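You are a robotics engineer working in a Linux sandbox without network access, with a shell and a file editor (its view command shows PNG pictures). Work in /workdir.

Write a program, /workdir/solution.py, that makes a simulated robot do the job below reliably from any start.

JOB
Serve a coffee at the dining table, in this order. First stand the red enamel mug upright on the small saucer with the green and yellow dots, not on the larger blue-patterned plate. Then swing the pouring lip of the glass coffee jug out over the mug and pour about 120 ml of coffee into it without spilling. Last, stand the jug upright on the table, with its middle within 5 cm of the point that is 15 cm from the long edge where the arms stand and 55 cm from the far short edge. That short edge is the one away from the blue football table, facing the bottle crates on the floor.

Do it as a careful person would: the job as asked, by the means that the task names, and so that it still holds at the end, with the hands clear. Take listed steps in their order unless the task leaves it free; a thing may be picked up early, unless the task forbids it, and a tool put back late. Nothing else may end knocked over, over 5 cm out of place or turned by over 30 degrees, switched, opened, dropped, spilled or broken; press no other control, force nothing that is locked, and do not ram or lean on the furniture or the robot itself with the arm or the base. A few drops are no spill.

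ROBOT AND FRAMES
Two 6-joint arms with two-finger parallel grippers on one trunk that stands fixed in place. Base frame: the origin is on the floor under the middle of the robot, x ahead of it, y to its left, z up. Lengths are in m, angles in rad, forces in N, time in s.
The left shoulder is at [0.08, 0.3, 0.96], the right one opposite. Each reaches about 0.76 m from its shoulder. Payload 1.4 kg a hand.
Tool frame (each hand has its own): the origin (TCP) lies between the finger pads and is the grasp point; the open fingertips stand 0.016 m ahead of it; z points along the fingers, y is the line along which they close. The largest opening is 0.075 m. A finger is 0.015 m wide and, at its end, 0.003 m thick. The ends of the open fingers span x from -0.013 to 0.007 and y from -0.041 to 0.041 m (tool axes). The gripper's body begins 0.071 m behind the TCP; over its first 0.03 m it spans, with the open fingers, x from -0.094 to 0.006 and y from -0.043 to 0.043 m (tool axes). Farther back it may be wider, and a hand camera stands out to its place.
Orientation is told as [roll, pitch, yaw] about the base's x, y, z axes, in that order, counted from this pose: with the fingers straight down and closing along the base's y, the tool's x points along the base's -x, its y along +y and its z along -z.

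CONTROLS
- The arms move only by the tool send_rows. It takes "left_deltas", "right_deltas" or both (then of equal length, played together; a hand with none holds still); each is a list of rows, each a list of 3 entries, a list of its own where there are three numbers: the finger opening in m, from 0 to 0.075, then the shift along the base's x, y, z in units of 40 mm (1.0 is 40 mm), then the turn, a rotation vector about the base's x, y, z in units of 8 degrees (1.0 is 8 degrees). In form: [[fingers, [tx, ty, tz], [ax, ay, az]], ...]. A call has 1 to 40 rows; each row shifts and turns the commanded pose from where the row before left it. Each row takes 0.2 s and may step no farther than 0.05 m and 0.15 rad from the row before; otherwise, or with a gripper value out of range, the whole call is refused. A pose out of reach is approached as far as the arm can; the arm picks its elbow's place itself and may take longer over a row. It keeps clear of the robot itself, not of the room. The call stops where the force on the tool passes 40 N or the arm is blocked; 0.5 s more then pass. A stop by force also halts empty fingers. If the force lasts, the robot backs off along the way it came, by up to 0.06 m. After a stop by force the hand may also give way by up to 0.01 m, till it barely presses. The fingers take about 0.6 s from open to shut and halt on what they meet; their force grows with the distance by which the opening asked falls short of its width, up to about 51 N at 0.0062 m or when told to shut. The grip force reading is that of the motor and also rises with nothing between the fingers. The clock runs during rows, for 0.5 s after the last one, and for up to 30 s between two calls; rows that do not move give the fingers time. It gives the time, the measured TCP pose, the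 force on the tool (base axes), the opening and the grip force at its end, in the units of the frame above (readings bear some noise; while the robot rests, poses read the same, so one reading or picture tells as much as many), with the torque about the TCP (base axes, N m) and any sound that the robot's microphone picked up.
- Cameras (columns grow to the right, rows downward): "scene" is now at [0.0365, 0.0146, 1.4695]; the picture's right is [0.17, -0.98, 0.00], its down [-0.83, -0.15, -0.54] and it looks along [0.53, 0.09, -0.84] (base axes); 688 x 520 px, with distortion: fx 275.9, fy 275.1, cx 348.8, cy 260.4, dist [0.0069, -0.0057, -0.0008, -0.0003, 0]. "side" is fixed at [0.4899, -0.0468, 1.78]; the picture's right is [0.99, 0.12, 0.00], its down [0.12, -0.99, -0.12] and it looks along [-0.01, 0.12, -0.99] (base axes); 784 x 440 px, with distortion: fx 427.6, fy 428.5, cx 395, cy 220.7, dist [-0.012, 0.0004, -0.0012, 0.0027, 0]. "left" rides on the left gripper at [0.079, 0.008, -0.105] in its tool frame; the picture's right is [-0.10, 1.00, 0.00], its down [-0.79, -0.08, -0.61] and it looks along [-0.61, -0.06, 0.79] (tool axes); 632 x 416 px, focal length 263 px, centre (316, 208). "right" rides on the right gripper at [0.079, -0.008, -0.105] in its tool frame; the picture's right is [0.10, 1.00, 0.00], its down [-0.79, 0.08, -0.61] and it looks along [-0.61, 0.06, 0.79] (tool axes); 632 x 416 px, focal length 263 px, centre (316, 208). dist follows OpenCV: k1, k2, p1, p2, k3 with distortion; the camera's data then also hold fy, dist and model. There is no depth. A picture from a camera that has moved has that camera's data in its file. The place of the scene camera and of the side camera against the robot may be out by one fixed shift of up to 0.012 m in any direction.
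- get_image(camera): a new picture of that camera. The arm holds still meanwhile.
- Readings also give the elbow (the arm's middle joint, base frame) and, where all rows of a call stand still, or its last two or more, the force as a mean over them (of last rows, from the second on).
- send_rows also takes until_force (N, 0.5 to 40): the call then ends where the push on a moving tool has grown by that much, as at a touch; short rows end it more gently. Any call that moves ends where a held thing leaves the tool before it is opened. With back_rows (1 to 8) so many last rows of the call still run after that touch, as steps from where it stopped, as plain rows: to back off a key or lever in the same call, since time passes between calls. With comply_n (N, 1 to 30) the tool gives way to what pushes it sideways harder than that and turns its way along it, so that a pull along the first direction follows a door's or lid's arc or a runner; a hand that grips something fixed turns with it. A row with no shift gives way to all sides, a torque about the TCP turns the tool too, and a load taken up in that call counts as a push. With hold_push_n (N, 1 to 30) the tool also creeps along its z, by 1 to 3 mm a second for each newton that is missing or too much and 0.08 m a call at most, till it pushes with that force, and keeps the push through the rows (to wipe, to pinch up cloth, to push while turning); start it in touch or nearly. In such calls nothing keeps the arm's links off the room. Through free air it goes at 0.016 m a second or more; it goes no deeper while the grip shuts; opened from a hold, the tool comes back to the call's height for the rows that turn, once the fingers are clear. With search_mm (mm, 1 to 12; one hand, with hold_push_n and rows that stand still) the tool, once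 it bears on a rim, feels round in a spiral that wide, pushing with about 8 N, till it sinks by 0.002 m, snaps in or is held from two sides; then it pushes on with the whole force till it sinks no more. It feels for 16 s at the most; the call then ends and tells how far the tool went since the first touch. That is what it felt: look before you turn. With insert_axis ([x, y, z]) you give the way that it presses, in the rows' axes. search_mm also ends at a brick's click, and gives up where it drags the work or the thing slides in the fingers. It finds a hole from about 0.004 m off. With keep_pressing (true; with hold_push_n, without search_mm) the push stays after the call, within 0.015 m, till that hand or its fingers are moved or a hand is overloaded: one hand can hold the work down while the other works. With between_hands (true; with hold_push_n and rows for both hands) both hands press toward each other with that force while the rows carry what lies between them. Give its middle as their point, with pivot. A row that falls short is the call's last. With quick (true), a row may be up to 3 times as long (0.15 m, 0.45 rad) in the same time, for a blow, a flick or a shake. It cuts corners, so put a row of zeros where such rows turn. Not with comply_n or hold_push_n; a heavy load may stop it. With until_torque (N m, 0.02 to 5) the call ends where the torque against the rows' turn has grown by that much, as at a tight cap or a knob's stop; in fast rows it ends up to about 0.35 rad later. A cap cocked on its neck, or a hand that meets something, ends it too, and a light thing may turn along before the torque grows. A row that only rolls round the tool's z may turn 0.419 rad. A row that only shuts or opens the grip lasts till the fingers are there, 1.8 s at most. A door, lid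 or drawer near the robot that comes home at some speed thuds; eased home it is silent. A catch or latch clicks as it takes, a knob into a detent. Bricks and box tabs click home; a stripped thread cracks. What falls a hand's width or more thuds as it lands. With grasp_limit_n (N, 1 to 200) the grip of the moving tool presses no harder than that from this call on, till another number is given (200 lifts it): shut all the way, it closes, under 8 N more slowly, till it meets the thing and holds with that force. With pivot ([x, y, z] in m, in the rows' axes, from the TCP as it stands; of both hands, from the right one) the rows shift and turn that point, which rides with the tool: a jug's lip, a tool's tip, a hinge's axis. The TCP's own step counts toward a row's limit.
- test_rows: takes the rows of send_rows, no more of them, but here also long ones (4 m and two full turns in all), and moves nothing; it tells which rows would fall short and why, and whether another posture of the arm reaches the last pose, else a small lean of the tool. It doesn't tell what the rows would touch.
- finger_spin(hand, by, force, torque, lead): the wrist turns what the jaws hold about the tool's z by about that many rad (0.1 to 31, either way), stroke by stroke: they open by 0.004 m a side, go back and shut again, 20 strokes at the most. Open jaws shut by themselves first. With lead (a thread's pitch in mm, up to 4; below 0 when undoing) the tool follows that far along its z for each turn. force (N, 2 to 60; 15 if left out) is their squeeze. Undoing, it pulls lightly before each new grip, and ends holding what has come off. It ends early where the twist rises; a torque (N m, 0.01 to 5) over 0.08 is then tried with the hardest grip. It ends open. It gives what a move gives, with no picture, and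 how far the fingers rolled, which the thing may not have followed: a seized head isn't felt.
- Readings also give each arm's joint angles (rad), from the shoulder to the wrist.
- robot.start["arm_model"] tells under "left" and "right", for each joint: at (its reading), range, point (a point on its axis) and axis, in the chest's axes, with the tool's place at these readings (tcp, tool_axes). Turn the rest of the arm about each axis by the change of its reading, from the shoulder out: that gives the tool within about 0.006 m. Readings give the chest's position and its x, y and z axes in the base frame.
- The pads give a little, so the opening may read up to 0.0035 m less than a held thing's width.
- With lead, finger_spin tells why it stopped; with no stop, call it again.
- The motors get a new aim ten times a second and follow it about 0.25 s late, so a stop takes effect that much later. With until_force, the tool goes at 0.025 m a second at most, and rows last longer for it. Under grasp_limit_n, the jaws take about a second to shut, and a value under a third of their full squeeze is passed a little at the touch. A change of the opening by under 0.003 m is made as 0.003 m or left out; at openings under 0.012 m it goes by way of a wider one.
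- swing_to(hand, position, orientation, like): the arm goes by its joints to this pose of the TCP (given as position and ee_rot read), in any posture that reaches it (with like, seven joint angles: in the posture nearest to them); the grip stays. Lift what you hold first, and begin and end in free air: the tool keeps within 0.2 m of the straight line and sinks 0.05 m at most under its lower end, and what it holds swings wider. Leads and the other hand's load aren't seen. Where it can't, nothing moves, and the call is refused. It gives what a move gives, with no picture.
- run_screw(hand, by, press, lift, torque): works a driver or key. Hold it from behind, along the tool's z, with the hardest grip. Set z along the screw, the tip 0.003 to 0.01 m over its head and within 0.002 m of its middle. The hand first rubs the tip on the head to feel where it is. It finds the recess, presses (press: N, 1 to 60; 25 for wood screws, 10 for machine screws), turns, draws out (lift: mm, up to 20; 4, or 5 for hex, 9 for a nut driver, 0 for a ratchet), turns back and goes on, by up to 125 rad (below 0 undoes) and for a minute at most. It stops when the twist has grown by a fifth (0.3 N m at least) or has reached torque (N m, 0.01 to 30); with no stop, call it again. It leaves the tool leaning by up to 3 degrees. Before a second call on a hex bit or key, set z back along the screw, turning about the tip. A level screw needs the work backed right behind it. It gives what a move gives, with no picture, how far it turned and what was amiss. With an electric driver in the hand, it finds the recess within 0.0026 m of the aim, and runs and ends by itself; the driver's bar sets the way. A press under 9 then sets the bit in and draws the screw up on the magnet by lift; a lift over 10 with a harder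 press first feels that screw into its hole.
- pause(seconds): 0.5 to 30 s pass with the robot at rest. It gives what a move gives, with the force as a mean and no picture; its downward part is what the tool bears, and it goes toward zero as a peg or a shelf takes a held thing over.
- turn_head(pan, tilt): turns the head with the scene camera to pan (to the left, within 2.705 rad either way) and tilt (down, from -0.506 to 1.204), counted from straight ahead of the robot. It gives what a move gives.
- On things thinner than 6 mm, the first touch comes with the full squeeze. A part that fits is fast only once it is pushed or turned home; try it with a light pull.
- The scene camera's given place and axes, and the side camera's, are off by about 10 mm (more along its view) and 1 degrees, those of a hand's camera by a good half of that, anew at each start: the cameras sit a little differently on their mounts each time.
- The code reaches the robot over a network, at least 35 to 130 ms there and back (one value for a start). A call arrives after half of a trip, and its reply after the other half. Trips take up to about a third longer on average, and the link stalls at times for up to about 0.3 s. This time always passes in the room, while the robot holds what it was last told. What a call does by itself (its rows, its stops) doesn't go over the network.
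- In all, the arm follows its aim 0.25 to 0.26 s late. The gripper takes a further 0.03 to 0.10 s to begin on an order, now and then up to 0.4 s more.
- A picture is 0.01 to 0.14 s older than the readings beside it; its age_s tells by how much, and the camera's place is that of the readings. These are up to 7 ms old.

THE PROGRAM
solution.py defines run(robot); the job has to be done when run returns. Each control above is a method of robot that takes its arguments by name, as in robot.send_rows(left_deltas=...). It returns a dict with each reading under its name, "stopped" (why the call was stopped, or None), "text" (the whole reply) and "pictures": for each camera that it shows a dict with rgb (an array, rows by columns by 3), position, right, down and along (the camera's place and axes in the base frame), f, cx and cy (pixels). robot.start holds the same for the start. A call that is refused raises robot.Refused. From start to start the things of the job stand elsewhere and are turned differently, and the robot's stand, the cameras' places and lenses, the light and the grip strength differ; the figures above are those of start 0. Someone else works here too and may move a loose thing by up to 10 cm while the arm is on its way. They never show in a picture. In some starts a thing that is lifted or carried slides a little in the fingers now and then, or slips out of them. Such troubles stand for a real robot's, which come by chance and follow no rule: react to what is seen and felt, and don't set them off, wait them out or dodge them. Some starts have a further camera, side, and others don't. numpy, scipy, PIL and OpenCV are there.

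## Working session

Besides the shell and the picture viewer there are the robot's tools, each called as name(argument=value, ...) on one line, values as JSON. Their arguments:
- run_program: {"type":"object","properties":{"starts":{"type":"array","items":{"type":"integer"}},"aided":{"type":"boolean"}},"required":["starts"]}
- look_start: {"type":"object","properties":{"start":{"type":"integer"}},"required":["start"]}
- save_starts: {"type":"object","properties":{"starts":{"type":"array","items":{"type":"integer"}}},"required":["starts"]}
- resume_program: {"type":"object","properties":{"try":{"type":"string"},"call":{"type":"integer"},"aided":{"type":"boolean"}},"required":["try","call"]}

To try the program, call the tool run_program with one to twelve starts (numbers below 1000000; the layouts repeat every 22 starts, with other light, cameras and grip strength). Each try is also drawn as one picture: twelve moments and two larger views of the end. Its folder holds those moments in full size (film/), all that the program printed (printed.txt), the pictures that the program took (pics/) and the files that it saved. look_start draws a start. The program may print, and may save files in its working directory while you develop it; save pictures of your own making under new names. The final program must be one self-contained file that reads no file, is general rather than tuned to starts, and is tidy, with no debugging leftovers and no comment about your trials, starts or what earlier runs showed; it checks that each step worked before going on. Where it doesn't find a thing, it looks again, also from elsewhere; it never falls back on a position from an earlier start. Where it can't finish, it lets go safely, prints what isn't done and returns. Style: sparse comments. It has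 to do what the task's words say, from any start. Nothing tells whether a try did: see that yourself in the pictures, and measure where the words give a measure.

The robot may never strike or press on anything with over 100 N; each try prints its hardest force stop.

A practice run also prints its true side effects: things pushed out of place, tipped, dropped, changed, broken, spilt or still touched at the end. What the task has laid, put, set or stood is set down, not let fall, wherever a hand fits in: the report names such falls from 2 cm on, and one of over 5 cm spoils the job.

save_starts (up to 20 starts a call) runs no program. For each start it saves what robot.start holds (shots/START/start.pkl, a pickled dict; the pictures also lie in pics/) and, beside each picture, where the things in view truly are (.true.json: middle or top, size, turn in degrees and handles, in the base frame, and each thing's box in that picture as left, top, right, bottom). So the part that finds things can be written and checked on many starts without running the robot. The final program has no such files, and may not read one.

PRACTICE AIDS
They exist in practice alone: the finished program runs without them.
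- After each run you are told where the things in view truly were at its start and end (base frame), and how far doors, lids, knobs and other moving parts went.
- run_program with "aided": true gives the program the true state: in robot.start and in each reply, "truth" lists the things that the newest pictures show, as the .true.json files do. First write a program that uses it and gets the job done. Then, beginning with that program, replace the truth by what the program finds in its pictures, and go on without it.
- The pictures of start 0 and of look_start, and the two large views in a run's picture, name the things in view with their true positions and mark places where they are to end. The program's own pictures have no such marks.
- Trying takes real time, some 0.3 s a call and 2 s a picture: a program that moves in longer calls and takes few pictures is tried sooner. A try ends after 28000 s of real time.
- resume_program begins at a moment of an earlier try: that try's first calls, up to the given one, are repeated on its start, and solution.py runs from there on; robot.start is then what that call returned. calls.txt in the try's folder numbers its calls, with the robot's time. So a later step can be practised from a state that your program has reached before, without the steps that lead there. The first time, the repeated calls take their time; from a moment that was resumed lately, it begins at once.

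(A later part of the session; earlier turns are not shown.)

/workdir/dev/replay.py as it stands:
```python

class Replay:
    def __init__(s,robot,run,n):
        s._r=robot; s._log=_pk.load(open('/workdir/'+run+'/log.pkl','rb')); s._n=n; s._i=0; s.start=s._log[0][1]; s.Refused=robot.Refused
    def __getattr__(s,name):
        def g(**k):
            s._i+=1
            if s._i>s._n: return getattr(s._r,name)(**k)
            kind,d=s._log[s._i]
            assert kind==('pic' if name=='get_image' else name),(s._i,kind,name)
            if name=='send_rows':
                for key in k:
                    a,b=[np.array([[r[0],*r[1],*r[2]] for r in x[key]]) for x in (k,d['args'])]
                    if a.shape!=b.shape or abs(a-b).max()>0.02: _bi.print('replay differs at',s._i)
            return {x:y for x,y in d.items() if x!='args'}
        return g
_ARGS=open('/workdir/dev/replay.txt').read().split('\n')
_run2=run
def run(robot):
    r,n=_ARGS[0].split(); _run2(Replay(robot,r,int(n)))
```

```bash
cd /workdir; sed -n 330,700p src/f_job.py
```

```text
        again = remoteness(jug, stands) if self.served else fetch_costs(room, arm, jug, grip, stands)
        costs += (off > 0.001) * (3 + 10 * off + room.doubt(stands) + again)
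        best = np.argsort(costs)[:8]
        routes, extra = zip(*(plan_carry(room, arm, jug, held, stands[i], over, lean) for i in best))
        i = np.argmin(costs[best] + extra)
        route = [*routes[i][::-1], *(stands[best[i]] + [0.008 * Z, 0 * Z])]
        try:
            arm.move(arm.aim + 0.02 * Z, arm.own(route[0] @ held), speed=0.06, spin=0.35)
            self.travel(watcher, parked(watcher))
            self.carry(arm, jug, held, route, True)
        except Trouble as trouble:
            print(trouble)
            arm.failures.append(arm.aim.up)

    def place_jug(self):
        if not self.place_mug():
            return False
        goal = self.table(JUG_GOAL)
        if norm(self.jug.pose(JUG_MIDDLE) - goal) < 0.018:
            return True
        yaws = self.jug.pose.yaw + rad(np.arange(-60, 61, 10))
        self.shift(self.jug, self.jug_stroke(upright(goal, yaws) @ Pose(-JUG_MIDDLE), 0 * yaws))
        return False

    # ------------------------------------------------------------ the whole

    def recover(self, trouble):
        print(trouble)
        self.setbacks += 1
        for arm in self.rig.arms:
            if not isinstance(trouble, Slip):
                arm.failures.append(arm.aim.up)
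            try:
                self.let_go(arm)
            except Trouble as further:
                print(further)

    def see_through(self, work):
        """Look and act until the step is seen to be done."""
        self.setbacks = self.strokes = 0
        for _ in range(20):
            try:
                if not self.surveyed:
                    self.survey()
                self.surveyed = False
                self.surveyed = work()
            except Trouble as trouble:
                self.recover(trouble)
            if self.surveyed or self.setbacks > 9:
                break
        return self.surveyed


def run(robot):
    job = Job(robot)
    steps = [(job.place_mug, "the mug is not on the saucer"), (job.serve, "the coffee is not poured"),
             (job.place_jug, "the jug is not in its place")]
    while steps and job.see_through(steps[0][0]):
        steps.pop(0)
    for _, undone in steps:
        print("Not done:", undone)
```

```bash
cd /workdir; cat src/b_view.py
```

```text
# ---------------------------------------------------------------- pictures and outlines

class View:
    """A picture with its camera's pose; `covered` marks what the camera's own hand hides."""

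    def __init__(self, picture):
        self.focal = np.array([picture["f"], picture.get("fy", picture["f"])])
        self.centre = np.array([picture["cx"], picture["cy"]])
        rgb = np.ascontiguousarray(picture["rgb"])
        if picture.get("dist") is not None:
            lens = np.array([[self.focal[0], 0, self.centre[0]], [0, self.focal[1], self.centre[1]], Z])
            rgb = cv2.undistort(rgb, lens, np.asarray(picture["dist"], float))
        self.rgb = cv2.GaussianBlur(rgb.astype(np.float32), (0, 0), 0.6)
        axes = np.array([picture["right"], picture["down"], picture["along"]]).T
        self.pose = Pose(picture["position"], turn(turn_vector(axes)))
        self.covered = np.ones(rgb.shape[:2], np.uint8)
        self.covered[3:-3, 3:-3] = 0

    def project(self, points):
        q = (points - self.pose.p) @ self.pose.R
        return q[..., :2] / np.maximum(q[..., 2:], 0.01) * self.focal + self.centre

    def ray(self, pixels):
        q = (np.asarray(pixels) - self.centre) / self.focal
        return q @ self.pose.R[:, :2].T + self.pose.up

    def colours(self, pixels, image=None):
        grid = pixels.reshape(len(pixels), -1, 2).astype(np.float32)
        image = self.rgb if image is None else image
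        found = cv2.remap(image, grid, None, cv2.INTER_LINEAR, borderMode=cv2.BORDER_REPLICATE)
        return found.reshape(pixels.shape[:-1] + image.shape[2:])

    def shows(self, pixels):
        u, v = np.moveaxis(np.clip(np.rint(pixels), 0, np.array(self.covered.shape[::-1]) - 1).astype(int), -1, 0)
        return self.covered[v, u] == 0

    def cover(self, points):
        hull = cv2.convexHull(np.clip(self.project(points), -3000, 3000).astype(np.int32))
        cv2.fillConvexPoly(self.covered, hull, 1)
        cv2.polylines(self.covered, [hull], True, 1, 5)

    def cover_balls(self, balls):
        for centre, radius in zip(balls[:, :3], balls[:, 3]):
            if dot(centre - self.pose.p, self.pose.up) > radius:
                facing = between(Z, centre - self.pose.p)
                self.cover(centre + ring(radius, 0, 12) @ facing.T)


# An outline is an array of samples: point, tangent, inward direction, and the colour
# weights under which the inside is the brighter side.
DARK = (-1.0, 0.0, 0.0)
BLACK = (-0.17, -0.17, -0.17)
RED = (0.3, -1.0, 0.0)
COOL = (-0.6, 0.2, 0.7)
GREY = (-1.0, 0.0, 0.8)
DIM = (-0.4, -0.4, -0.4)


def shade(rgb, tints):
    """Brightness under these weights. Black has to be colourless as well as dark."""
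    return dot(rgb, tints) - 0.6 * np.ptp(rgb, axis=-1) * (tints == BLACK).all(-1)


def stroke(points, tangents, inward, tint):
    return np.stack(np.broadcast_arrays(points, tangents, inward, np.array(tint)), 1)


def line(a, b, count):
    a, b = np.array(a, float), np.array(b, float)
    return a + (np.arange(count)[:, None] + 0.5) / count * (b - a), np.tile(unit(b - a), (count, 1))


def arc(radius, z, middle, half, count):
    angles = middle + half * (2 * (np.arange(count) + 0.5) / count - 1)
    return radius * level(angles) + z * Z, level(angles + pi / 2)


def ring(radius, z, count=8):
    return arc(radius, z, 0, pi, count)[0]


def hoop(radius, z, middle, half, count, side, tint):
    """An arc of the edge of a level surface, which lies outside it (side 1) or inside it (side -1)."""
    points, tangents = arc(radius, z, middle, half, count)
    return stroke(points, tangents, side * np.cross(tangents, Z), tint)


def tube(axis, tangents, radius, eye, tint):
    """Both flanks of a rod as seen from the eye."""
    sight = eye - axis
    square = sight - tangents * (sight * tangents).sum(1)[:, None]
    k = np.minimum(radius / norm(square), 0.9)[:, None]
    across, toward = unit(np.cross(tangents, square)), unit(square)
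    radius = np.reshape(radius, (-1, 1))
    flanks = [s * across * np.sqrt(1 - k * k) + toward * k for s in (1, -1)]
    return np.vstack([stroke(axis + radius * out, tangents, -out, tint) for out in flanks])


Trace = namedtuple("Trace", "points pixels normals tints")


def trace(view, outline, pose):
    """The visible samples of an outline in the picture, with their outward normals."""
    samples = outline(pose.inverse(view.pose.p))
    points = pose(samples[:, 0])
    pixels = view.project(points)
    onward, inward = (view.project(points + 1e-4 * samples[:, i] @ pose.R.T) - pixels for i in (1, 2))
    normals = unit(onward[:, ::-1] * [1, -1])
    normals *= -np.sign((normals * inward).sum(1))[:, None]
    keep = view.shows(pixels)
    return Trace(samples[keep, 0], pixels[keep], normals[keep], samples[keep, 3])


def find_edges(view, seen, reach):
    """For each sample, the best edge along its normal, and how far to trust it."""
    steps = np.arange(-reach - 1.5, reach + 1.6, 0.5)
    spots = seen.pixels[:, None] + steps[:, None] * seen.normals[:, None]
    aside = seen.normals[:, None, ::-1] * [1, -1]
    rgb = sum(view.colours(spots + s * aside) for s in (-1.2, 0, 1.2)) / 3
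    value = shade(rgb, seen.tints[:, None]) / (rgb.mean((1, 2))[:, None] + 25)
    drop, steps = value[:, :-4] - value[:, 4:], steps[2:-2]
    peak = (drop[:, 1:-1] >= drop[:, :-2]) & (drop[:, 1:-1] > drop[:, 2:])
    merit = peak * np.minimum(drop[:, 1:-1], 0.3) * np.exp(-0.4 * (steps[1:-1] / reach) ** 2)
    best, row = merit.argmax(1) + 1, np.arange(len(drop))
    a, b, c = (drop[row, best + i] for i in (-1, 0, 1))
    offset = steps[best] + 0.25 * np.clip((a - c) / np.minimum(a - 2 * b + c, -1e-6), -1, 1)
    return seen.pixels + offset[:, None] * seen.normals, np.clip((merit.max(1) - 0.03) / 0.08, 0, 1)


Fit = namedtuple("Fit", "pose quality")
NO_FIT = Fit(None, 0.0)
CENTRE = 0.06 * Z


def refine(views, outline, guess, spread, reaches=(6, 4, 3, 2, 2), pivot=CENTRE, prior=None):
    """Pull an outline onto the pictures' edges; spread bounds the shift and the turn about the pivot."""
    pose, prior, stiff = guess, prior or guess, 1 / np.asarray(spread) ** 2
    for reach in reaches:
        traces = [(view, trace(view, outline, pose)) for view in views]
        found = [(view, seen, *find_edges(view, seen, reach)) for view, seen in traces if len(seen.points) > 11]
        if not found:
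            return NO_FIT
        for _ in range(4):
            rows, misses, middle = [], [], pose(pivot)
            for view, seen, edges, _ in found:
                points = pose(seen.points)
                q = view.pose.inverse(points)
                scaled = seen.normals * view.focal / q[:, 2:]
                slope = np.c_[scaled, -(scaled * q[:, :2]).sum(1) / q[:, 2]] @ view.pose.R.T
                rows.append(np.c_[slope, np.cross(points - middle, slope)])
                misses.append(((edges - view.project(points)) * seen.normals).sum(1))
            rows, miss, trust = np.vstack(rows), np.concatenate(misses), np.concatenate([f[3] for f in found])
            weight = trust / (1 + (miss / (0.3 * reach)) ** 2)
            drift = np.r_[middle - prior(pivot), turn_vector(pose.R @ prior.R.T)]
            step = np.linalg.solve((rows.T * weight) @ rows + np.diag(stiff), rows.T @ (weight * miss) - stiff * drift)
            pose = pose.turned(turn(step[3:]), middle) + step[:3]
    return Fit(pose, float((trust * np.exp(-0.5 * (miss / 0.9) ** 2)).sum() / (len(miss) + 8)))


def sweep(view, outline, guess, window, ranges, count, pivot=CENTRE):
    """The likeliest poses near a guess, by sliding its outline over the picture at several ranges."""
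    pad, tries = window + 6, []
    image = cv2.copyMakeBorder(cv2.GaussianBlur(view.rgb, (0, 0), 1.0), *[pad] * 4, cv2.BORDER_REPLICATE)
    image /= cv2.blur(image.mean(2), (15, 15))[..., None] + 25
    planes, sight = {}, guess(pivot) - view.pose.p
    for extra in ranges:
        pose = guess + extra * unit(sight)
        seen = trace(view, outline, pose)
        if len(seen.points) < 12:
            continue
        score = np.zeros((2 * window + 1,) * 2, np.float32)
        for pixel, normal, tint in zip(seen.pixels, seen.normals, map(tuple, seen.tints)):
            if tint not in planes:
                planes[tint] = shade(image, np.array(tint))
            inner, outer = (planes[tint][v:v + len(score), u:u + len(score)]
                            for u, v in np.rint(pixel + 6 + np.outer([-2, 2], normal)).astype(int))
            score += np.clip(inner - outer, -0.1, 0.25)
        for v, u in np.argwhere((score == cv2.dilate(score, np.ones((7, 7)))) & (score > 0.6 * score.max())):
            aim = view.ray(view.project(pose(pivot)) + [u - window, v - window])
            moved = pose.turned(between(sight, aim), view.pose.p)
            tries.append((score[v, u] / (len(seen.points) + 8), moved))
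    return [pose for _, pose in sorted(tries, key=lambda t: -t[0])[:count]]


def best_of(fits):
    return max(fits, key=lambda fit: fit.quality, default=NO_FIT)


# ---------------------------------------------------------------- the hand in its own camera

def finger_outline(width):
    edges = [((0.0068, 0.0032, 0.0126), (0.0072, 0.0074, -0.0126), 8, -Y),
             ((0.0072, 0.0074, -0.0126), (0.0075, 0.0144, -0.03), 6, -Y),
             ((0.0068, 0.0008, 0.0146), (0.0068, 0.0012, 0.0146), 2, -Z),
             ((0.0048, 0, 0.0146), (-0.0061, 0, 0.0137), 3, Y),
             ((-0.0061, 0, 0.0137), (-0.039, 0.0014, -0.025), 12, Y)]
    one = np.vstack([stroke(*line(a, b, count), inward, DARK) for a, b, count, inward in edges])
    one[:, 0, 1] += width / 2
    both = np.vstack([one, one * [1, -1, 1]])
    return lambda eye: both


def hand_solids(width):
    """Convex pieces of the gripper, in the tool frame."""
    finger = np.array([[0.007, 0, 0.015], [-0.007, 0, 0.015], [0.007, 0.003, 0.015], [0.008, 0, -0.06],
                       [0.008, 0.028, -0.055], [-0.07, 0, -0.06], [-0.07, 0.028, -0.06]]) + width / 2 * Y
    rail = [[x, y, z] for x in (0.006, -0.09) for y in (-0.07, 0.07) for z in (-0.058, -0.09)]
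    return finger, finger * [1, -1, 1], np.array(rail)


def camera_mount(hand):
    right = unit([-0.0977 * SIDE[hand], 0.9952, 0])
    down = unit(np.cross([-0.609, -0.0598 * SIDE[hand], 0.791], right))
    return Pose([0.0793, 0.0078 * SIDE[hand], -0.1044], np.array([right, down, np.cross(right, down)]).T)


def fit_mount(hand, pictures):
    """The camera's true pose on the hand, from pictures of the open fingers."""
    views, outline, stated = [View(picture) for picture in pictures], finger_outline(OPEN), camera_mount(hand)
    for view in views:
        view.pose = stated
    starts = [Pose(pose.p) for view in views
              for pose in sweep(view, outline, Pose(), 45, np.arange(-0.033, 0.034, 0.003), 3, pivot=0 * Z)]
    spread = [0.01] * 3 + [0.007] * 3
    fit = best_of([refine(views, outline, start, spread, pivot=0 * Z, prior=Pose()) for start in starts])
    return Fit(fit.pose and fit.pose.inverse @ stated, fit.quality)
```

```bash
cd /workdir; cat src/c_things.py
```

```text
# ---------------------------------------------------------------- the things
# Each has its origin under its middle. The mug's handle points along x, the jug's along -x.

TABLE_Z = 0.76
TABLE_AHEAD = np.array([0.82, -0.05, TABLE_Z])
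TABLE_HALF, TABLE_LEG = np.array([0.42, 0.72]), np.array([0.335, 0.63])
MUG_RIM, MUG_TOP, MUG_BORE, MUG_FLOOR = 0.0394, 0.0783, 0.0365, 0.004
JUG_LIP = np.array([0.046, 0, 0.105])
SEAT, MIDDLE = 0.008 * Z, 0.04 * Z
ROD, ROD_Z, ROD_END = 0.0072, 0.0945, -0.1019


def mug_body(eye):
    facing, wall, below = heading(eye), line(0.012 * Z, 0.06 * Z, 8), eye[2] < 0.02
    return np.vstack([tube(*arc(MUG_RIM, MUG_TOP, facing, 1.5 if below else pi, 36), 0.0022, eye, DARK),
                      tube(*wall, np.interp(wall[0][:, 2], [0.01, 0.07], [0.0368, 0.0397]), eye, RED),
                      stroke(*arc(0.0376, 0.002, facing + pi * below, 1.0, 14), Z, RED)])


def mug_handle(eye):
    corners = [(0.048, 0, 0.0615), (0.069, 0, 0.058), (0.072, 0, 0.036), (0.05, 0, 0.022)]
    return np.vstack([tube(*line(a, b, 4), 0.004, eye, RED) for a, b in zip(corners, corners[1:])])


def saucer_body(eye):
    return np.vstack([hoop(0.078, 0.0225, 0, pi, 48, -1, COOL), tube(*arc(0.0475, 0.009, 0, pi, 12), 0.001, eye, DARK)])


def jug_belly(eye):
    wall = line(0.01 * Z, 0.04 * Z, 5)
    return np.vstack([tube(*wall, np.interp(wall[0][:, 2], [0.01, 0.04], [0.0488, 0.0559]), eye, DARK),
                      stroke(*arc(0.0457, 0.003, heading(eye), 0.9, 10), Z, DARK)])


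def jug_body(eye):
    """The far side of the band shows only from above."""
    facing, out = heading(eye), np.hypot(*eye[:2])
    near = np.arccos(min(0.0502 / out, 1)) - 0.25
    far = [stroke(*arc(0.0502, 0.0863, facing + pi, 1.0, 12), Z, BLACK),
           stroke(*arc(0.0511, 0.1011, facing + pi, 1.2, 16), -Z, BLACK)]
    return np.vstack([stroke(*arc(0.0502, 0.0863, facing, near, 16), Z, BLACK),
                      stroke(*arc(0.0502, 0.1013, facing, near, 16), -Z, BLACK),
                      tube(*line(0.0863 * Z, 0.1013 * Z, 2), 0.0502, eye, BLACK), jug_belly(eye),
                      *(far if eye[2] > 0.1 + 0.35 * out else [])])


def jug_mouth(eye):
    """The jug tipped toward the eye: its band mirrors the table then, all but the top face."""
    facing = heading(eye)
    return np.vstack([hoop(0.0509, 0.1013, facing, pi, 48, -1, GREY), hoop(0.0472, 0.1013, facing + pi, 1.4, 14, 1, GREY),
                      hoop(0.0445, 0.105, facing / 2, 0.8, 10, -1, DIM),
                      stroke(*arc(0.0502, 0.0863, facing + pi, 1.0, 10), Z, DARK), jug_belly(eye)])


def jug_handle(eye):
    x, z = ROD_END + 0.016, ROD_Z - 0.016
    points, tangents = (part[:, [0, 2, 1]] for part in arc(0.016, 0, 0.75 * pi, pi / 4, 4))
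    return np.vstack([tube(*line((-0.056, 0, ROD_Z), (x, 0, ROD_Z), 6), ROD, eye, BLACK),
                      tube(points + [x, 0, z], tangents, ROD, eye, BLACK),
                      tube(*line((ROD_END, 0, z), (ROD_END, 0, 0.029), 8), ROD, eye, BLACK)])


# Likenesses take the logarithms of red, green and blue, less those of the table's wood.
def like_wood(r, g, b):
    return soft(abs(g - 0.55 * r - 0.45 * b), 0.06, 0.015) * soft(abs(r - b), 0.7, 0.4) * soft(r, -0.9, -0.5)


def like_enamel(r, g, b):
    return soft(r - 1.5 * g + 0.5 * b, 0.2, 0.45)


def like_china(r, g, b):
    return soft(b - r, 0.2, 0.4) * soft(b, 0.3, 0.55)


def like_dots(r, g, b):
    return soft(g - 0.45 * r - 0.55 * b, 0.02, 0.1) * soft(g, -0.2, 0.1)


def like_coffee(r, g, b):
    return soft(r, -0.3, -0.8) * soft(r - g, 0.15, 0.0)


class Thing:
    """What a thing looks like, the balls that hold it (body first), and where it was last seen.

    Its wall is pinched at the radius and height `pinch`, where it leans inward by `lean`.
    """
    handle, pose, plain = None, None, 0.5

    def outline(self, eye):
        return np.vstack([self.body(eye), self.handle(eye)]) if self.handle else self.body(eye)


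class Mug(Thing):
    name, body, handle = "mug", staticmethod(mug_body), staticmethod(mug_handle)
    weight, pinch, lean = 1.8, (0.038, 0.064), rad(-2)
    balls = np.array([[0, 0, 0.025, 0.045], [0, 0, 0.058, 0.045], [0.055, 0, 0.042, 0.028]])
    probes = [(like_enamel, np.vstack([ring(0.028, 0.012), ring(0.028, 0.04), ring(0.025, 0.07)]), 1.0),
              (like_enamel, ring(0.085, 0.04, 12), -1.0)]


class Saucer(Thing):
    name, body, plain = "saucer", staticmethod(saucer_body), 0.38
    balls = np.array([[*point, 0.025] for point in ring(0.058, 0.005, 10)])
    probes = [(like_china, ring(0.062, 0.016, 16), 0.6), (like_china, ring(0.095, 0.02, 16), -0.8),
              (like_dots, np.vstack([ring(0.012, 0.008, 6), ring(0.024, 0.008), ring(0.037, 0.008, 11)]), 0.6)]


class Jug(Thing):
    name, body, handle = "jug", staticmethod(jug_body), staticmethod(jug_handle)
    weight, pinch, lean = 8.2, (0.048, 0.088), rad(13)
    balls = np.array([[0, 0, 0.04, 0.058], [0, 0, 0.075, 0.058], [-0.085, 0, 0.088, 0.026], [-0.1, 0, 0.045, 0.02]])
    probes = [(like_coffee, np.vstack([ring(0.04, 0.012), ring(0.03, 0.03), ring(0.05, 0.094, 12)]), 1.0),
              (like_coffee, ring(0.1, 0.05, 12), -1.0)]


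def top_grid(pitch):
    x, y = (np.arange(pitch - half, half, pitch) for half in TABLE_HALF)
    return np.stack(np.broadcast_arrays(x[:, None], y, 0.0), -1).reshape(-1, 3)


def tones(view, table):
    logs, spots = np.log(view.rgb + 8), view.project(table(top_grid(0.03)))
    if view.shows(spots).sum() < 10:
        return np.zeros((3,) + logs.shape[:2], np.float32)
    return np.moveaxis(logs - np.median(view.colours(spots[view.shows(spots)], logs), 0), -1, 0)


def probe(view, image, points):
    pixels = view.project(points)
    return view.colours(pixels, image) * view.shows(pixels)


def step_strength(inner, outer):
    """How plainly wood gives way to something else, at each of several distances from an edge."""
    return soft(norm(inner - outer), 0.2, 1.2).min(0)


def rough_table(view, tone, wood, colour):
    """The top's direction from its planks; its place from its edges and its two near legs."""
    r, g, b = tone
    cells = np.stack(np.broadcast_arrays(*np.ogrid[-0.7:0.7:0.005, -1.3:1.3:0.005], 0.0), -1)
    middle = cells[70:210, 160:360] + TABLE_AHEAD
    slope = np.gradient(view.colours(view.project(middle), g))
    doubled = (slope[0] + 1j * slope[1]) ** 2 * cv2.erode(probe(view, wood, middle), np.ones((3, 3)))
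    frame = upright(TABLE_AHEAD, np.angle((doubled / (abs(doubled) + 0.001)).sum()) / 2)

    pixels = view.project(frame(cells))
    flat, woody, shown = view.colours(pixels, colour), view.colours(pixels, wood), view.shows(pixels)
    score, half = 0, np.rint(TABLE_HALF / 0.005).astype(int)
    for axis, sign in ((0, -1), (0, 1), (1, -1), (1, 1)):
        inner, outer = (np.array([np.roll(flat, s * sign * k, axis) for k in (1, 2, 4)]) for s in (1, -1))
        edge = step_strength(inner, outer) * np.roll(woody, 4 * sign, axis) * np.roll(shown, -4 * sign, axis)
        length, play = np.ones((2, 2), int)
        length[axis], play[1 - axis] = 2 * half[1 - axis], 7
        side = cv2.blur(cv2.dilate(edge, np.ones(play[::-1])), length.tolist(), borderType=cv2.BORDER_CONSTANT)
        score = score + np.roll(side, -sign * half[axis], axis)
    dark = soft(g, -0.2, -0.9) * soft(r - b, -0.4, -0.2)
    legs = sum(probe(view, dark, frame(cells - depth * Z)) for depth in (0.4, 0.52, 0.64)) / 3
    legs -= np.maximum(np.roll(legs, 30, 1), np.roll(legs, -30, 1))
    for sign in (-1, 1):
        score += 0.5 * np.roll(legs.clip(0), np.rint(TABLE_LEG * [1, sign] / 0.005).astype(int), (0, 1))
    inside = (abs(cells[..., :2]) < [0.28, 0.58]).all(-1)
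    return frame @ Pose(cells[inside][score[inside].argmax()])


def find_table(view):
    """The table top as a rectangle of colour steps. It also levels the camera's pose."""
    r, g, b = tone = tones(view, Pose(TABLE_AHEAD))
    wood = cv2.blur(like_wood(r, g, b), (5, 5))
    colour = cv2.medianBlur(np.dstack([(g - 0.55 * r - 0.45 * b) / 0.05, g / 0.2, (r - b) / 0.25]), 3)
    start = rough_table(view, tone, wood, colour)
    corners = np.r_[TABLE_HALF, 0] * [[-1, -1, 0], [1, -1, 0], [1, 1, 0], [-1, 1, 0], [-1, -1, 0]]
    edge, onward = np.hstack([line(a, b, 50) for a, b in zip(corners, corners[1:])])

    def placed(v):
        table = upright(start.p + v[..., :3] * [1, 1, 0], start.yaw + v[..., 5])
        return table, (table + v[..., :3] * Z).turned(turn(v[..., 3:] * [1, 1, 0]), view.pose.p)

    spread, dice = np.array([0.03, 0.03, 0.012, 0.012, 0.012, 0.025]), np.random.default_rng(0)
    best = spread * dice.normal(size=(40, 6))
    for blur in np.geomspace(0.012, 0.001, 16):
        tries = dice.multivariate_normal(best.mean(0), 1.6 * np.cov(best.T), 240)
        offsets = np.multiply.outer(np.outer([1, -1], blur + np.array([0.003, 0.009, 0.017])), np.cross(Z, onward))
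        pixels = view.project(placed(tries)[1][:, None]((edge + offsets)[:, :, None]))
        seen = view.shows(pixels).all((0, 1)) * view.colours(pixels[0, -1], wood)
        steps = np.array([[view.colours(line_of_pixels, colour) for line_of_pixels in side] for side in pixels])
        merit = (step_strength(*steps) * seen).mean(-1)
        best = tries[np.argsort(0.003 * norm(tries / spread) ** 2 - merit)[:40]]
    table, seen = placed(best.mean(0))
    view.pose = table @ seen.inverse @ view.pose
    return Fit(table, np.median(merit))


def candidates(view, table, thing, count=3):
    """The places on the table whose colours are most like the thing's."""
    places, colours = table(top_grid(0.01)), tones(view, table)
    score = sum(weight * probe(view, like(*colours), places[:, None] + points).mean(1)
                for like, points, weight in thing.probes)
    found = []
    while len(found) < count and score.max() > 0.3:
        best = places[score.argmax()]
        found.append(Fit(Pose(best), score.max()))
        score[norm(places - best) < 0.06] = 0
    return found


def contrast(view, outline, pose):
    seen = trace(view, outline, pose)
    if not len(seen.points):
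        return 0.0
    inner, outer = (view.colours(seen.pixels + s * seen.normals) for s in (-1.5, 1.5))
    return np.clip((shade(inner, seen.tints) - shade(outer, seen.tints)) / (outer.mean(1) + 25), -0.3, 0.3).sum()


def with_handle(view, thing, pose):
    """The pose turned about its own axis to where the handle shows best."""
    if not thing.handle:
        return pose
    turns = [pose @ upright(0 * Z, yaw) for yaw in rad(np.arange(0, 360, 3))]
    return max(turns, key=lambda turned: contrast(view, thing.handle, turned))


# How far to search in pixels and in yaw, the shift and turn to expect, and how often to shake a poor fit loose.
Search = namedtuple("Search", "window yaws spread shakes")
FROM_ABOVE = Search(12, [0], np.array([0.02, 0.02, 0.003, 0.02, 0.02, 0.02]), 0)
ASKEW = Search(12, [0], np.array([0.02, 0.02, 0.004, 0.25, 0.25, 0.25]), 0)
FIRST_LOOK = Search(90, [0, -0.09, 0.09], np.array([0.03, 0.03, 0.03, 0.06, 0.06, 0.12]), 30)
NEXT_LOOK = Search(22, [0], np.array([0.006, 0.006, 0.006, 0.04, 0.04, 0.04]), 20)


def fit_near(view, outline, guess, search):
    """The best fit near a guess; the farther from it a fit lies, the more it has to show."""
    def judged(start):
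        fit = refine([view], outline, start, search.spread, prior=Pose(start.p, guess.R))
        if not fit.pose:
            return fit
        change = np.r_[fit.pose(CENTRE) - guess(CENTRE), turn_vector(fit.pose.R @ guess.R.T)] / search.spread
        return Fit(fit.pose, fit.quality - min(0.015 * change @ change, 0.12))

    ranges = np.arange(-3, 4) * search.window / 4000
    starts = [start for yaw in search.yaws
              for start in sweep(view, outline, guess @ upright(0 * Z, yaw), search.window, ranges, 5)]
    best, dice = best_of(map(judged, [guess, *starts])), np.random.default_rng(0)
    for _ in range(search.shakes):
        if best.pose and best.quality < 0.58:
            centre, (shift, twist) = best.pose(CENTRE), dice.normal(size=(2, 3))
            shaken = best.pose.turned(turn(twist * search.spread[3:]), centre) + 0.002 * shift
            best = best_of([best, judged(shaken + 0.04 * dice.normal() * (centre - view.pose.p))])
    return best


def mug_askew(view, place):
    """The best fit of a mug that leans on something or lies on its side. One that shows its mouth is surer."""
    tilt, axis = combinations(rad([20, 45, 88]), rad(np.arange(0, 360, 40)))
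    poses = Pose(R=turn(level(axis), tilt)) @ Pose(-MIDDLE)
    poses.p[:, 2] = MUG_BORE * sin(tilt)
    fits = [fit_near(view, mug_body, pose + place, ASKEW) for pose in poses]
    return best_of([Fit(pose, quality - 0.12 * (pose.inverse(view.pose.p)[2] < 0.2)) for pose, quality in fits if pose])


def coffee_in_jug(view, pose):
    """The height of the coffee, from the far edge of its surface."""
    def surface(z):
        radius = np.interp(z, [0.01, 0.04, 0.05, 0.086], [0.0488, 0.0559, 0.0555, 0.047])
        return lambda eye: stroke(*arc(radius, z, heading(eye) + pi, 1.1, 30), -Z, DARK)

    heights = np.arange(0.02, 0.075, 0.0005)
    steps = np.array([contrast(view, surface(z), pose) for z in heights])
    return np.average(heights, weights=(steps - 0.7 * steps.max()).clip(1e-9))


def coffee_in_mug(view, pose):
    """The millilitres in the mug, from how far down its far wall is red."""
    heights = np.arange(0.07, MUG_FLOOR, -0.0002)
    facing = heading(pose.inverse(view.pose.p))
    wall = pose(ring(MUG_BORE, 0, 72)[27:45] @ turn(Z, facing + pi).T + along(Z, heights)[:, None])
    r, g, _ = np.moveaxis(view.colours(view.project(wall)), -1, 0)
    red = np.median((r - g) / (r + g + 20), axis=1)
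    wet = heights[red < 0.45 * np.maximum.accumulate(red)]
    return 1e6 * pi * MUG_BORE ** 2 * (wet.max(initial=MUG_FLOOR) - MUG_FLOOR)
```

```bash
cd /workdir; ls runs | tail -20; cat dev/hook.py; cat dev/off.py; cat dev/rp.sh; cat dev/digest.py
```

```text
069_start92
069_start93
069_start94
069_start95
069_start96
069_start97
069_start98
070_start76
071_start100
071_start101
071_start102
071_start103
071_start104
071_start105
071_start106
071_start107
071_start109
071_start111
071_start112
071_start99

import pickle as _pk, time as _time, traceback as _tb, sys as _sys, builtins as _bi
np.set_printoptions(precision=3,suppress=True,linewidth=200)
class Spy:
    def __init__(s,robot):
        s._r=robot; s.start=robot.start; s.Refused=robot.Refused; s.log=[('start',dict(robot.start))]; s.T={}; s.t=0; s._note(robot.start)
    def _note(s,r):
        s.t=r.get('time',s.t)
        for t in r.get('truth',[]) or []: s.T[t['name']]=t
    def __getattr__(s,n):
        f=getattr(s._r,n)
        def g(**k):
            r=f(**k); d=dict(r); d['args']=k; s.log.append(('pic' if n=='get_image' else n,d)); s._note(r)
            odd=[(key[:5],str(r[key])[:110]) for key in r if ('reach' in key or 'sound' in key or key=='stopped') and r[key]]
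            if odd: _p('!!',odd)
            return r
        return g
_S=None; _L=[]; _POUR=[]
def _p(*a): _L.append(' '.join(map(str,('[%d %.0fs]'%(len(_S.log)-1,_S.t),*a))))
def print(*a): _p('>>>',*a); _bi.print('[%d]'%(len(_S.log)-1),*a)
def _D(x): return int(round(np.degrees(x)))
def _PS(p): return '(%.3f %.3f %.3f y%d t%d)'%(*p.p,_D(p.yaw),_D(p.tilt))
def _mm(v): return np.round(np.asarray(v)*1000).astype(int)
def _wrap(cls,name,after=None,before=None):
    f=getattr(cls,name) if cls else globals()[name]
    def g(*a,**k):
        if before: before(*a,**k)
        r=f(*a,**k)
        if after: after(r,*a,**k)
        return r
    setattr(cls,name,g) if cls else globals().__setitem__(name,g)
_Q=[0]; _SEEN={}; _J=[None]
_wrap(None,'fit_near',lambda r,*a,**k:_Q.__setitem__(0,r.quality))
_wrap(None,'fit_mount',lambda r,h,p:_p('mount',h,'q%.2f'%r.quality))
_wrap(None,'find_table',lambda r,v:_p('table',_PS(r.pose),'q%.2f'%r.quality))
_wrap(Job,'survey',lambda r,j:(_J.__setitem__(0,j),_p('survey',*[t.name+_PS(t.pose) for t in j.things],'goal',j.table(JUG_GOAL)[:2],'depth %.1f'%(1e3*j.depths[-1]))))
def _true(n):
    t=_S.T[n]
    if n=='coffee jug': return Pose(t['centre'],turn(Z,rad(t['yaw']+90))@turn(Y,rad(t['tilt'])))@Pose([0.0275,0,-0.0525])
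    return upright([*t['centre'][:2],t['foot_top_z'][0]],rad(t['yaw']))@Pose([-0.0185*(n=='enamel mug'),0,0])
_see=see
def see(v,t,o,g,w):
    try: r=_see(v,t,o,g,w)
    except Trouble: _p('  see FAIL',t.name,'q%.2f'%_Q[0]); raise
    _SEEN[t.name]=r
    if t.name=='jug' and o is jug_mouth:
        x='true %s tilt %s'%(_mm(_true('coffee jug')(JUG_LIP)-_true('enamel mug')(MUG_TOP*Z)),_S.T['coffee jug']['tilt']) if 'coffee jug' in _S.T else ''
        _p('  lip q%.2f'%_Q[0],_mm(lowest_of_rim(r)-_J[0].mug.pose(MUG_TOP*Z)),'tilt %.1f'%np.degrees(r.tilt),'guess %.1f'%np.degrees(g.tilt),x)
    else: _p('  see',t.name,'q%.2f'%_Q[0],_mm(r.p-g.p),'y%d'%_D(wrap(r.yaw-g.yaw)),'t%.1f'%np.degrees(r.tilt),*([_mm(_SEEN['mug'].p-r(SEAT))] if t.name=='saucer' else []))
    return r
_wrap(Job,'take',lambda r,j,a,t,g,*x:_p('took',t.name,a.hand,'w',a.width,'off',_mm(r.p-g.p),np.round(np.degrees(turn_vector(r.R@g.R.T))),'offset',_mm(a.offset)))
_wrap(None,'rocked',lambda r,room,a,t,g,route:(lambda x:x and _p('rocked',x))(_D(turn_vector(g.R.T@r.R)[1])))
_wrap(Job,'shift',None,lambda j,t,s,*x:_p('shift',t.name,s.arm.hand,'cost %.1f'%s.cost,'dip',_D(np.arcsin(-s.grip.up[2])),'head',_D(heading((t.pose@s.grip).up)),'->',_PS(s.route[-1]),s.whole))
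_wrap(Job,'carry',lambda r,j,a,*x,**k:_p('carried',a.hand,'w',a.width,'err',_mm(a.pose.p-a.aim.p),np.round(np.degrees(step(a.aim,a.pose)[1])),'gap',_mm(norm(a.pose.p-a.command.p)),'F',j.rig.state[a.hand+'_contact_force']))
_wrap(None,'plan_pour',lambda r,*a:_p('plan',r.arm.hand,'cost %.1f'%r.cost,'az',_D(r.azimuth),'dip',_D(np.arcsin(-r.grip.up[2]))))
_wrap(None,'coffee_in_mug',lambda r,*a:_p('  ml %.1f'%r))
def _dose(j,a,poses):
    f=_sys._getframe(2).f_locals; h,az,rest,amount=f['held'],f['azimuth'],f['tilt'],f['extra']*ML_PER_RAD
    _POUR.append(round(j.poured))
    _p('dose',np.round(amount),'had %.1f'%j.poured,'onset %.1f'%np.degrees(j.onset),'rest %.1f'%np.degrees(rest),'felt %.1f'%np.degrees((a.common(a.pose)@h.inverse).tilt),'seen %.1f'%np.degrees(_SEEN['jug'].tilt),'true',_S.T.get('coffee jug',{}).get('tilt'),'w',a.width,'gap',_mm(norm(a.pose.p-a.command.p)),'az',_D(az),'slack %.2f'%slack(a.hand,poses,a.load).min())
_wrap(Job,'dose',None,_dose)
_run=run
def run(robot):
    global _S
    _S=Spy(robot); t0=_time.process_time()
    try: _run(_S)
    except Exception: _tb.print_exc(file=_sys.stdout)
    finally:
        _pk.dump(_S.log,open('log.pkl','wb')); print('END cpu %.0f'%(_time.process_time()-t0),'ml',_POUR,_J[0] and round(_J[0].poured)); open('trace.txt','w').write('\n'.join(_L)+'\n')
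# offline replay: job_at(run, n) runs the current sources on the log and stops before call n+1
import sys,pickle,glob,time,builtins
import os
_s=open(os.environ['OLD']+'/solution.py').read().split('import pickle as _pk')[0] if os.environ.get('OLD') else ''.join(open(f).read() for f in sorted(glob.glob('src/[a-f]_*.py')))
exec(_s)
np.set_printoptions(precision=3,suppress=True,linewidth=200)
class Stop(BaseException): pass
class Log:
    class Refused(Exception): pass
    def __init__(s,run,n): s._log=pickle.load(open(run+'/log.pkl','rb')); s._n=n; s._i=0; s.start=s._log[0][1]
    def __getattr__(s,name):
        def g(**k):
            s._i+=1
            if s._i>s._n or s._i>=len(s._log): raise Stop
            while s._log[s._i][0]=='pic' and (name!='get_image' or s._log[s._i][1]['args']!=k): s._i+=1
            kind,d=s._log[s._i]
            assert kind==('pic' if name=='get_image' else name),(s._i,kind,name)
            return {x:y for x,y in d.items() if x!='args'}
        return g
JOBS=[]
_init=Job.__init__
def _i2(s,r): _init(s,r); JOBS.append(s)
Job.__init__=_i2
def job_at(r,n):
    try: run(Log(r,n))
    except Stop: pass
    return JOBS[-1]
def D(x): return np.round(np.degrees(x)).astype(int)
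def PS(p): return '(%.3f %.3f %.3f y%d)'%(*p.p,D(p.yaw))
cd /workdir; printf '%s %s\n%s\n' "$1" "$2" "$4" > dev/replay.txt; ./mk dev/hook.py dev/replay.py $3
# per-run end state from aided logs
import sys,glob,pickle,numpy as np,re
for r in sorted(sum((glob.glob('runs/%s_*'%a) for a in sys.argv[1:]),[])):
    L=pickle.load(open(r+'/log.pkl','rb')); T={}; S0={}
    for k,d in L:
        for t in d.get('truth',[]) or []: T[t['name']]=t; S0.setdefault(t['name'],t)
    lv=lambda a:np.array([np.cos(np.radians(a)),np.sin(np.radians(a))])
    m,s,j,tb=T['enamel mug'],T['painted saucer'],T['coffee jug'],T['dining table']
    c=tb.get('top',tb.get('centre')); goal=np.array(c[:2])-0.27*lv(tb['yaw'])-0.17*lv(tb['yaw']+90)
    ax=np.array(j['centre'][:2])+0.0275*lv(j['yaw']+90)
    me=np.array(m['centre'][:2])-0.0185*lv(m['yaw'])-s['centre'][:2]
    tr=open(r+'/trace.txt').read()
    moved=[(n,round(1000*np.linalg.norm(np.subtract(T[n]['centre'],S0[n]['centre'])))) for n in ('painted saucer',) ]
    print(r[5:],'mug',np.round(me*1000).astype(int),'t',m['tilt'],'jug box %d axis %d'%(1000*np.linalg.norm(j['centre'][:2]-goal),1000*np.linalg.norm(ax-goal)),'saucer moved',moved[0][1],re.search(r'ml \[.*',tr).group(0))
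```

```bash
cd /workdir; grep -v "  see\|  ml" runs/071_start109/trace.txt | cut -c1-210 | head -70
```

```text
[5 4s] mount left q0.91
[10 9s] mount right q0.93
[12 11s] table (0.907 -0.038 0.760 y0 t0) q0.47
[13 11s] survey mug(0.603 0.309 0.760 y-72 t0) saucer(0.542 0.061 0.760 y0 t0) jug(0.610 -0.152 0.760 y63 t0) goal [ 0.639 -0.211] depth 39.4
[13 11s] shift mug left cost 0.4 dip 50 head -70 -> (0.542 0.061 0.768 y-12 t0) True
[29 36s] took mug left w 0.0062 off [ 5  2 -4] [-2.  2.  0.] offset [4 0 5]
[30 41s] !! [('stopp', 'stopped in row 19 (left hand): the held thing left the tool; the commanded pose is now the measured one')]
[30 41s] >>> the left arm stopped: stopped in row 19 (left hand): the held thing left the tool; the commanded pose is now the measured one
[34 49s] survey mug(0.577 0.190 0.760 y-27 t0) saucer(0.541 0.061 0.760 y0 t0) jug(0.610 -0.152 0.760 y63 t0) goal [ 0.639 -0.211] depth 39.7
[34 49s] shift mug left cost 0.1 dip 50 head 31 -> (0.541 0.061 0.768 y-12 t0) True
[47 69s] took mug left w 0.007 off [ 4  2 -1] [-1. -0.  0.] offset [ -1 -10   9]
[48 75s] carried left w 0.007 err [1 1 5] [-1. -0. -0.] gap 6 F [-4.1, 4.9, -2.4]
[62 100s] survey mug(0.551 0.057 0.768 y-15 t0) saucer(0.547 0.062 0.760 y-15 t0) jug(0.610 -0.152 0.760 y63 t0) goal [ 0.639 -0.211] depth 39.7
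[62 100s] plan right cost 4.0 az 57 dip 0
[62 100s] shift jug right cost 5.8 dip 41 head 54 -> (0.701 -0.311 0.760 y20 t0) True
[75 120s] took jug right w 0.0081 off [ 3 -4 -1] [-0.  1.  4.] offset [ 0 -3 15]
[76 124s] !! [('stopp', 'stopped in row 10 (right hand): the held thing left the tool; the commanded pose is now the measured one')]
[76 124s] >>> the right arm stopped: stopped in row 10 (right hand): the held thing left the tool; the commanded pose is now the measured one
[80 132s] survey mug(0.551 0.057 0.768 y-15 t0) saucer(0.547 0.062 0.760 y-15 t0) jug(0.616 -0.144 0.760 y54 t0) goal [ 0.639 -0.211] depth 41.0
[80 132s] plan right cost 3.3 az 57 dip 0
[80 132s] shift jug right cost 4.0 dip 41 head 35 -> (0.707 -0.304 0.760 y20 t0) True
[96 154s] took jug right w 0.0086 off [ 3 -4  1] [-0.  0.  3.] offset [-1 -1 16]
[99 165s] carried right w 0.0356 err [ 0  1 -9] [0. 1. 0.] gap 9 F [7.6, 0.8, -0.4]
[101 169s] survey mug(0.551 0.057 0.768 y-15 t0) saucer(0.547 0.062 0.760 y-15 t0) jug(0.718 -0.286 0.760 y21 t0) goal [ 0.639 -0.211] depth 39.7
[101 169s] plan right cost 3.2 az 57 dip 0
[117 194s] took jug right w 0.0151 off [ 4  3 -1] [ 0. -0.  0.] offset [-18 -12  21]
[118 200s] !! [('right', 'row 27 (row 27: joint 4 at its end (1 is at the shoulder); short by 0.016 m and 0.017 rad)')]
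[121 213s] !! [('right', "row 1 (row 1: the arm can't take that pose from this posture; short by 0.0 m and 0.052 rad)")]
[122 216s] carried right w 0.0359 err [  2  -6 -12] [-0.  1.  0.] gap 13 F [4.6, 2.0, -2.2]
[122 216s] >>> the right arm fell short with its load
[124 222s] survey mug(0.551 0.057 0.768 y-15 t0) saucer(0.547 0.062 0.760 y-15 t0) jug(0.749 -0.290 0.760 y10 t0) goal [ 0.639 -0.211] depth 40.0
[124 222s] plan right cost 5.3 az 57 dip 0
[139 245s] took jug right w 0.0151 off [5 3 0] [-0. -1.  1.] offset [-19 -13  19]
[140 252s] !! [('right', 'row 30 (row 30: joint 4 at its end (1 is at the shoulder); short by 0.017 m and 0.035 rad)')]
[144 267s] carried right w 0.0365 err [4 0 8] [-1. -1.  0.] gap 9 F [5.4, 0.5, -1.4]
[144 267s] >>> the right arm fell short with its load
[146 272s] survey mug(0.551 0.057 0.768 y-15 t0) saucer(0.547 0.062 0.760 y-15 t0) jug(0.786 -0.242 0.760 y3 t0) goal [ 0.639 -0.211] depth 40.2
[146 272s] plan right cost 20.5 az 63 dip 7
[146 272s] shift jug right cost 87.8 dip 33 head 12 -> (0.696 -0.242 0.760 y50 t0) True
[146 272s] >>> no hand can move the jug by its rim
[147 272s] survey mug(0.551 0.057 0.768 y-15 t0) saucer(0.547 0.062 0.760 y-15 t0) jug(0.786 -0.242 0.760 y3 t0) goal [ 0.639 -0.211] depth 40.1
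[147 272s] plan right cost 20.9 az 63 dip 7
[147 272s] shift jug right cost 91.8 dip 33 head 12 -> (0.696 -0.242 0.760 y50 t0) True
[147 272s] >>> no hand can move the jug by its rim
[148 272s] survey mug(0.551 0.057 0.768 y-15 t0) saucer(0.547 0.062 0.760 y-15 t0) jug(0.786 -0.242 0.760 y3 t0) goal [ 0.639 -0.211] depth 40.2
[148 272s] plan right cost 21.1 az 63 dip 7
[148 272s] shift jug right cost 93.8 dip 33 head 12 -> (0.696 -0.242 0.760 y50 t0) True
[148 272s] >>> no hand can move the jug by its rim
[149 272s] survey mug(0.551 0.057 0.768 y-15 t0) saucer(0.547 0.062 0.760 y-15 t0) jug(0.786 -0.242 0.760 y3 t0) goal [ 0.639 -0.211] depth 40.2
[149 272s] plan right cost 21.3 az 63 dip 7
[149 272s] shift jug right cost 94.7 dip 33 head 12 -> (0.696 -0.242 0.760 y50 t0) True
[149 272s] >>> no hand can move the jug by its rim
[150 272s] survey mug(0.551 0.057 0.768 y-15 t0) saucer(0.547 0.062 0.760 y-15 t0) jug(0.786 -0.242 0.760 y3 t0) goal [ 0.639 -0.211] depth 40.0
[150 272s] plan right cost 21.3 az 63 dip 7
[150 272s] shift jug right cost 95.0 dip 33 head 22 -> (0.696 -0.242 0.760 y50 t0) True
[150 272s] >>> no hand can move the jug by its rim
[151 272s] survey mug(0.551 0.057 0.768 y-15 t0) saucer(0.547 0.062 0.760 y-15 t0) jug(0.786 -0.242 0.760 y3 t0) goal [ 0.639 -0.211] depth 40.2
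[151 272s] plan right cost 21.4 az 63 dip 7
[151 272s] shift jug right cost 95.0 dip 33 head 22 -> (0.696 -0.242 0.760 y50 t0) True
[151 272s] >>> no hand can move the jug by its rim
[152 272s] survey mug(0.551 0.057 0.768 y-15 t0) saucer(0.548 0.062 0.760 y-15 t0) jug(0.786 -0.242 0.760 y3 t0) goal [ 0.639 -0.211] depth 40.1
[152 272s] plan right cost 21.4 az 63 dip 7
[152 272s] shift jug right cost 95.0 dip 33 head 22 -> (0.696 -0.242 0.760 y50 t0) True
[152 272s] >>> no hand can move the jug by its rim
[152 272s] >>> Not done: the coffee is not poured
[152 272s] >>> Not done: the jug is not in its place
[152 272s] >>> END cpu 66 ml [] 0
```

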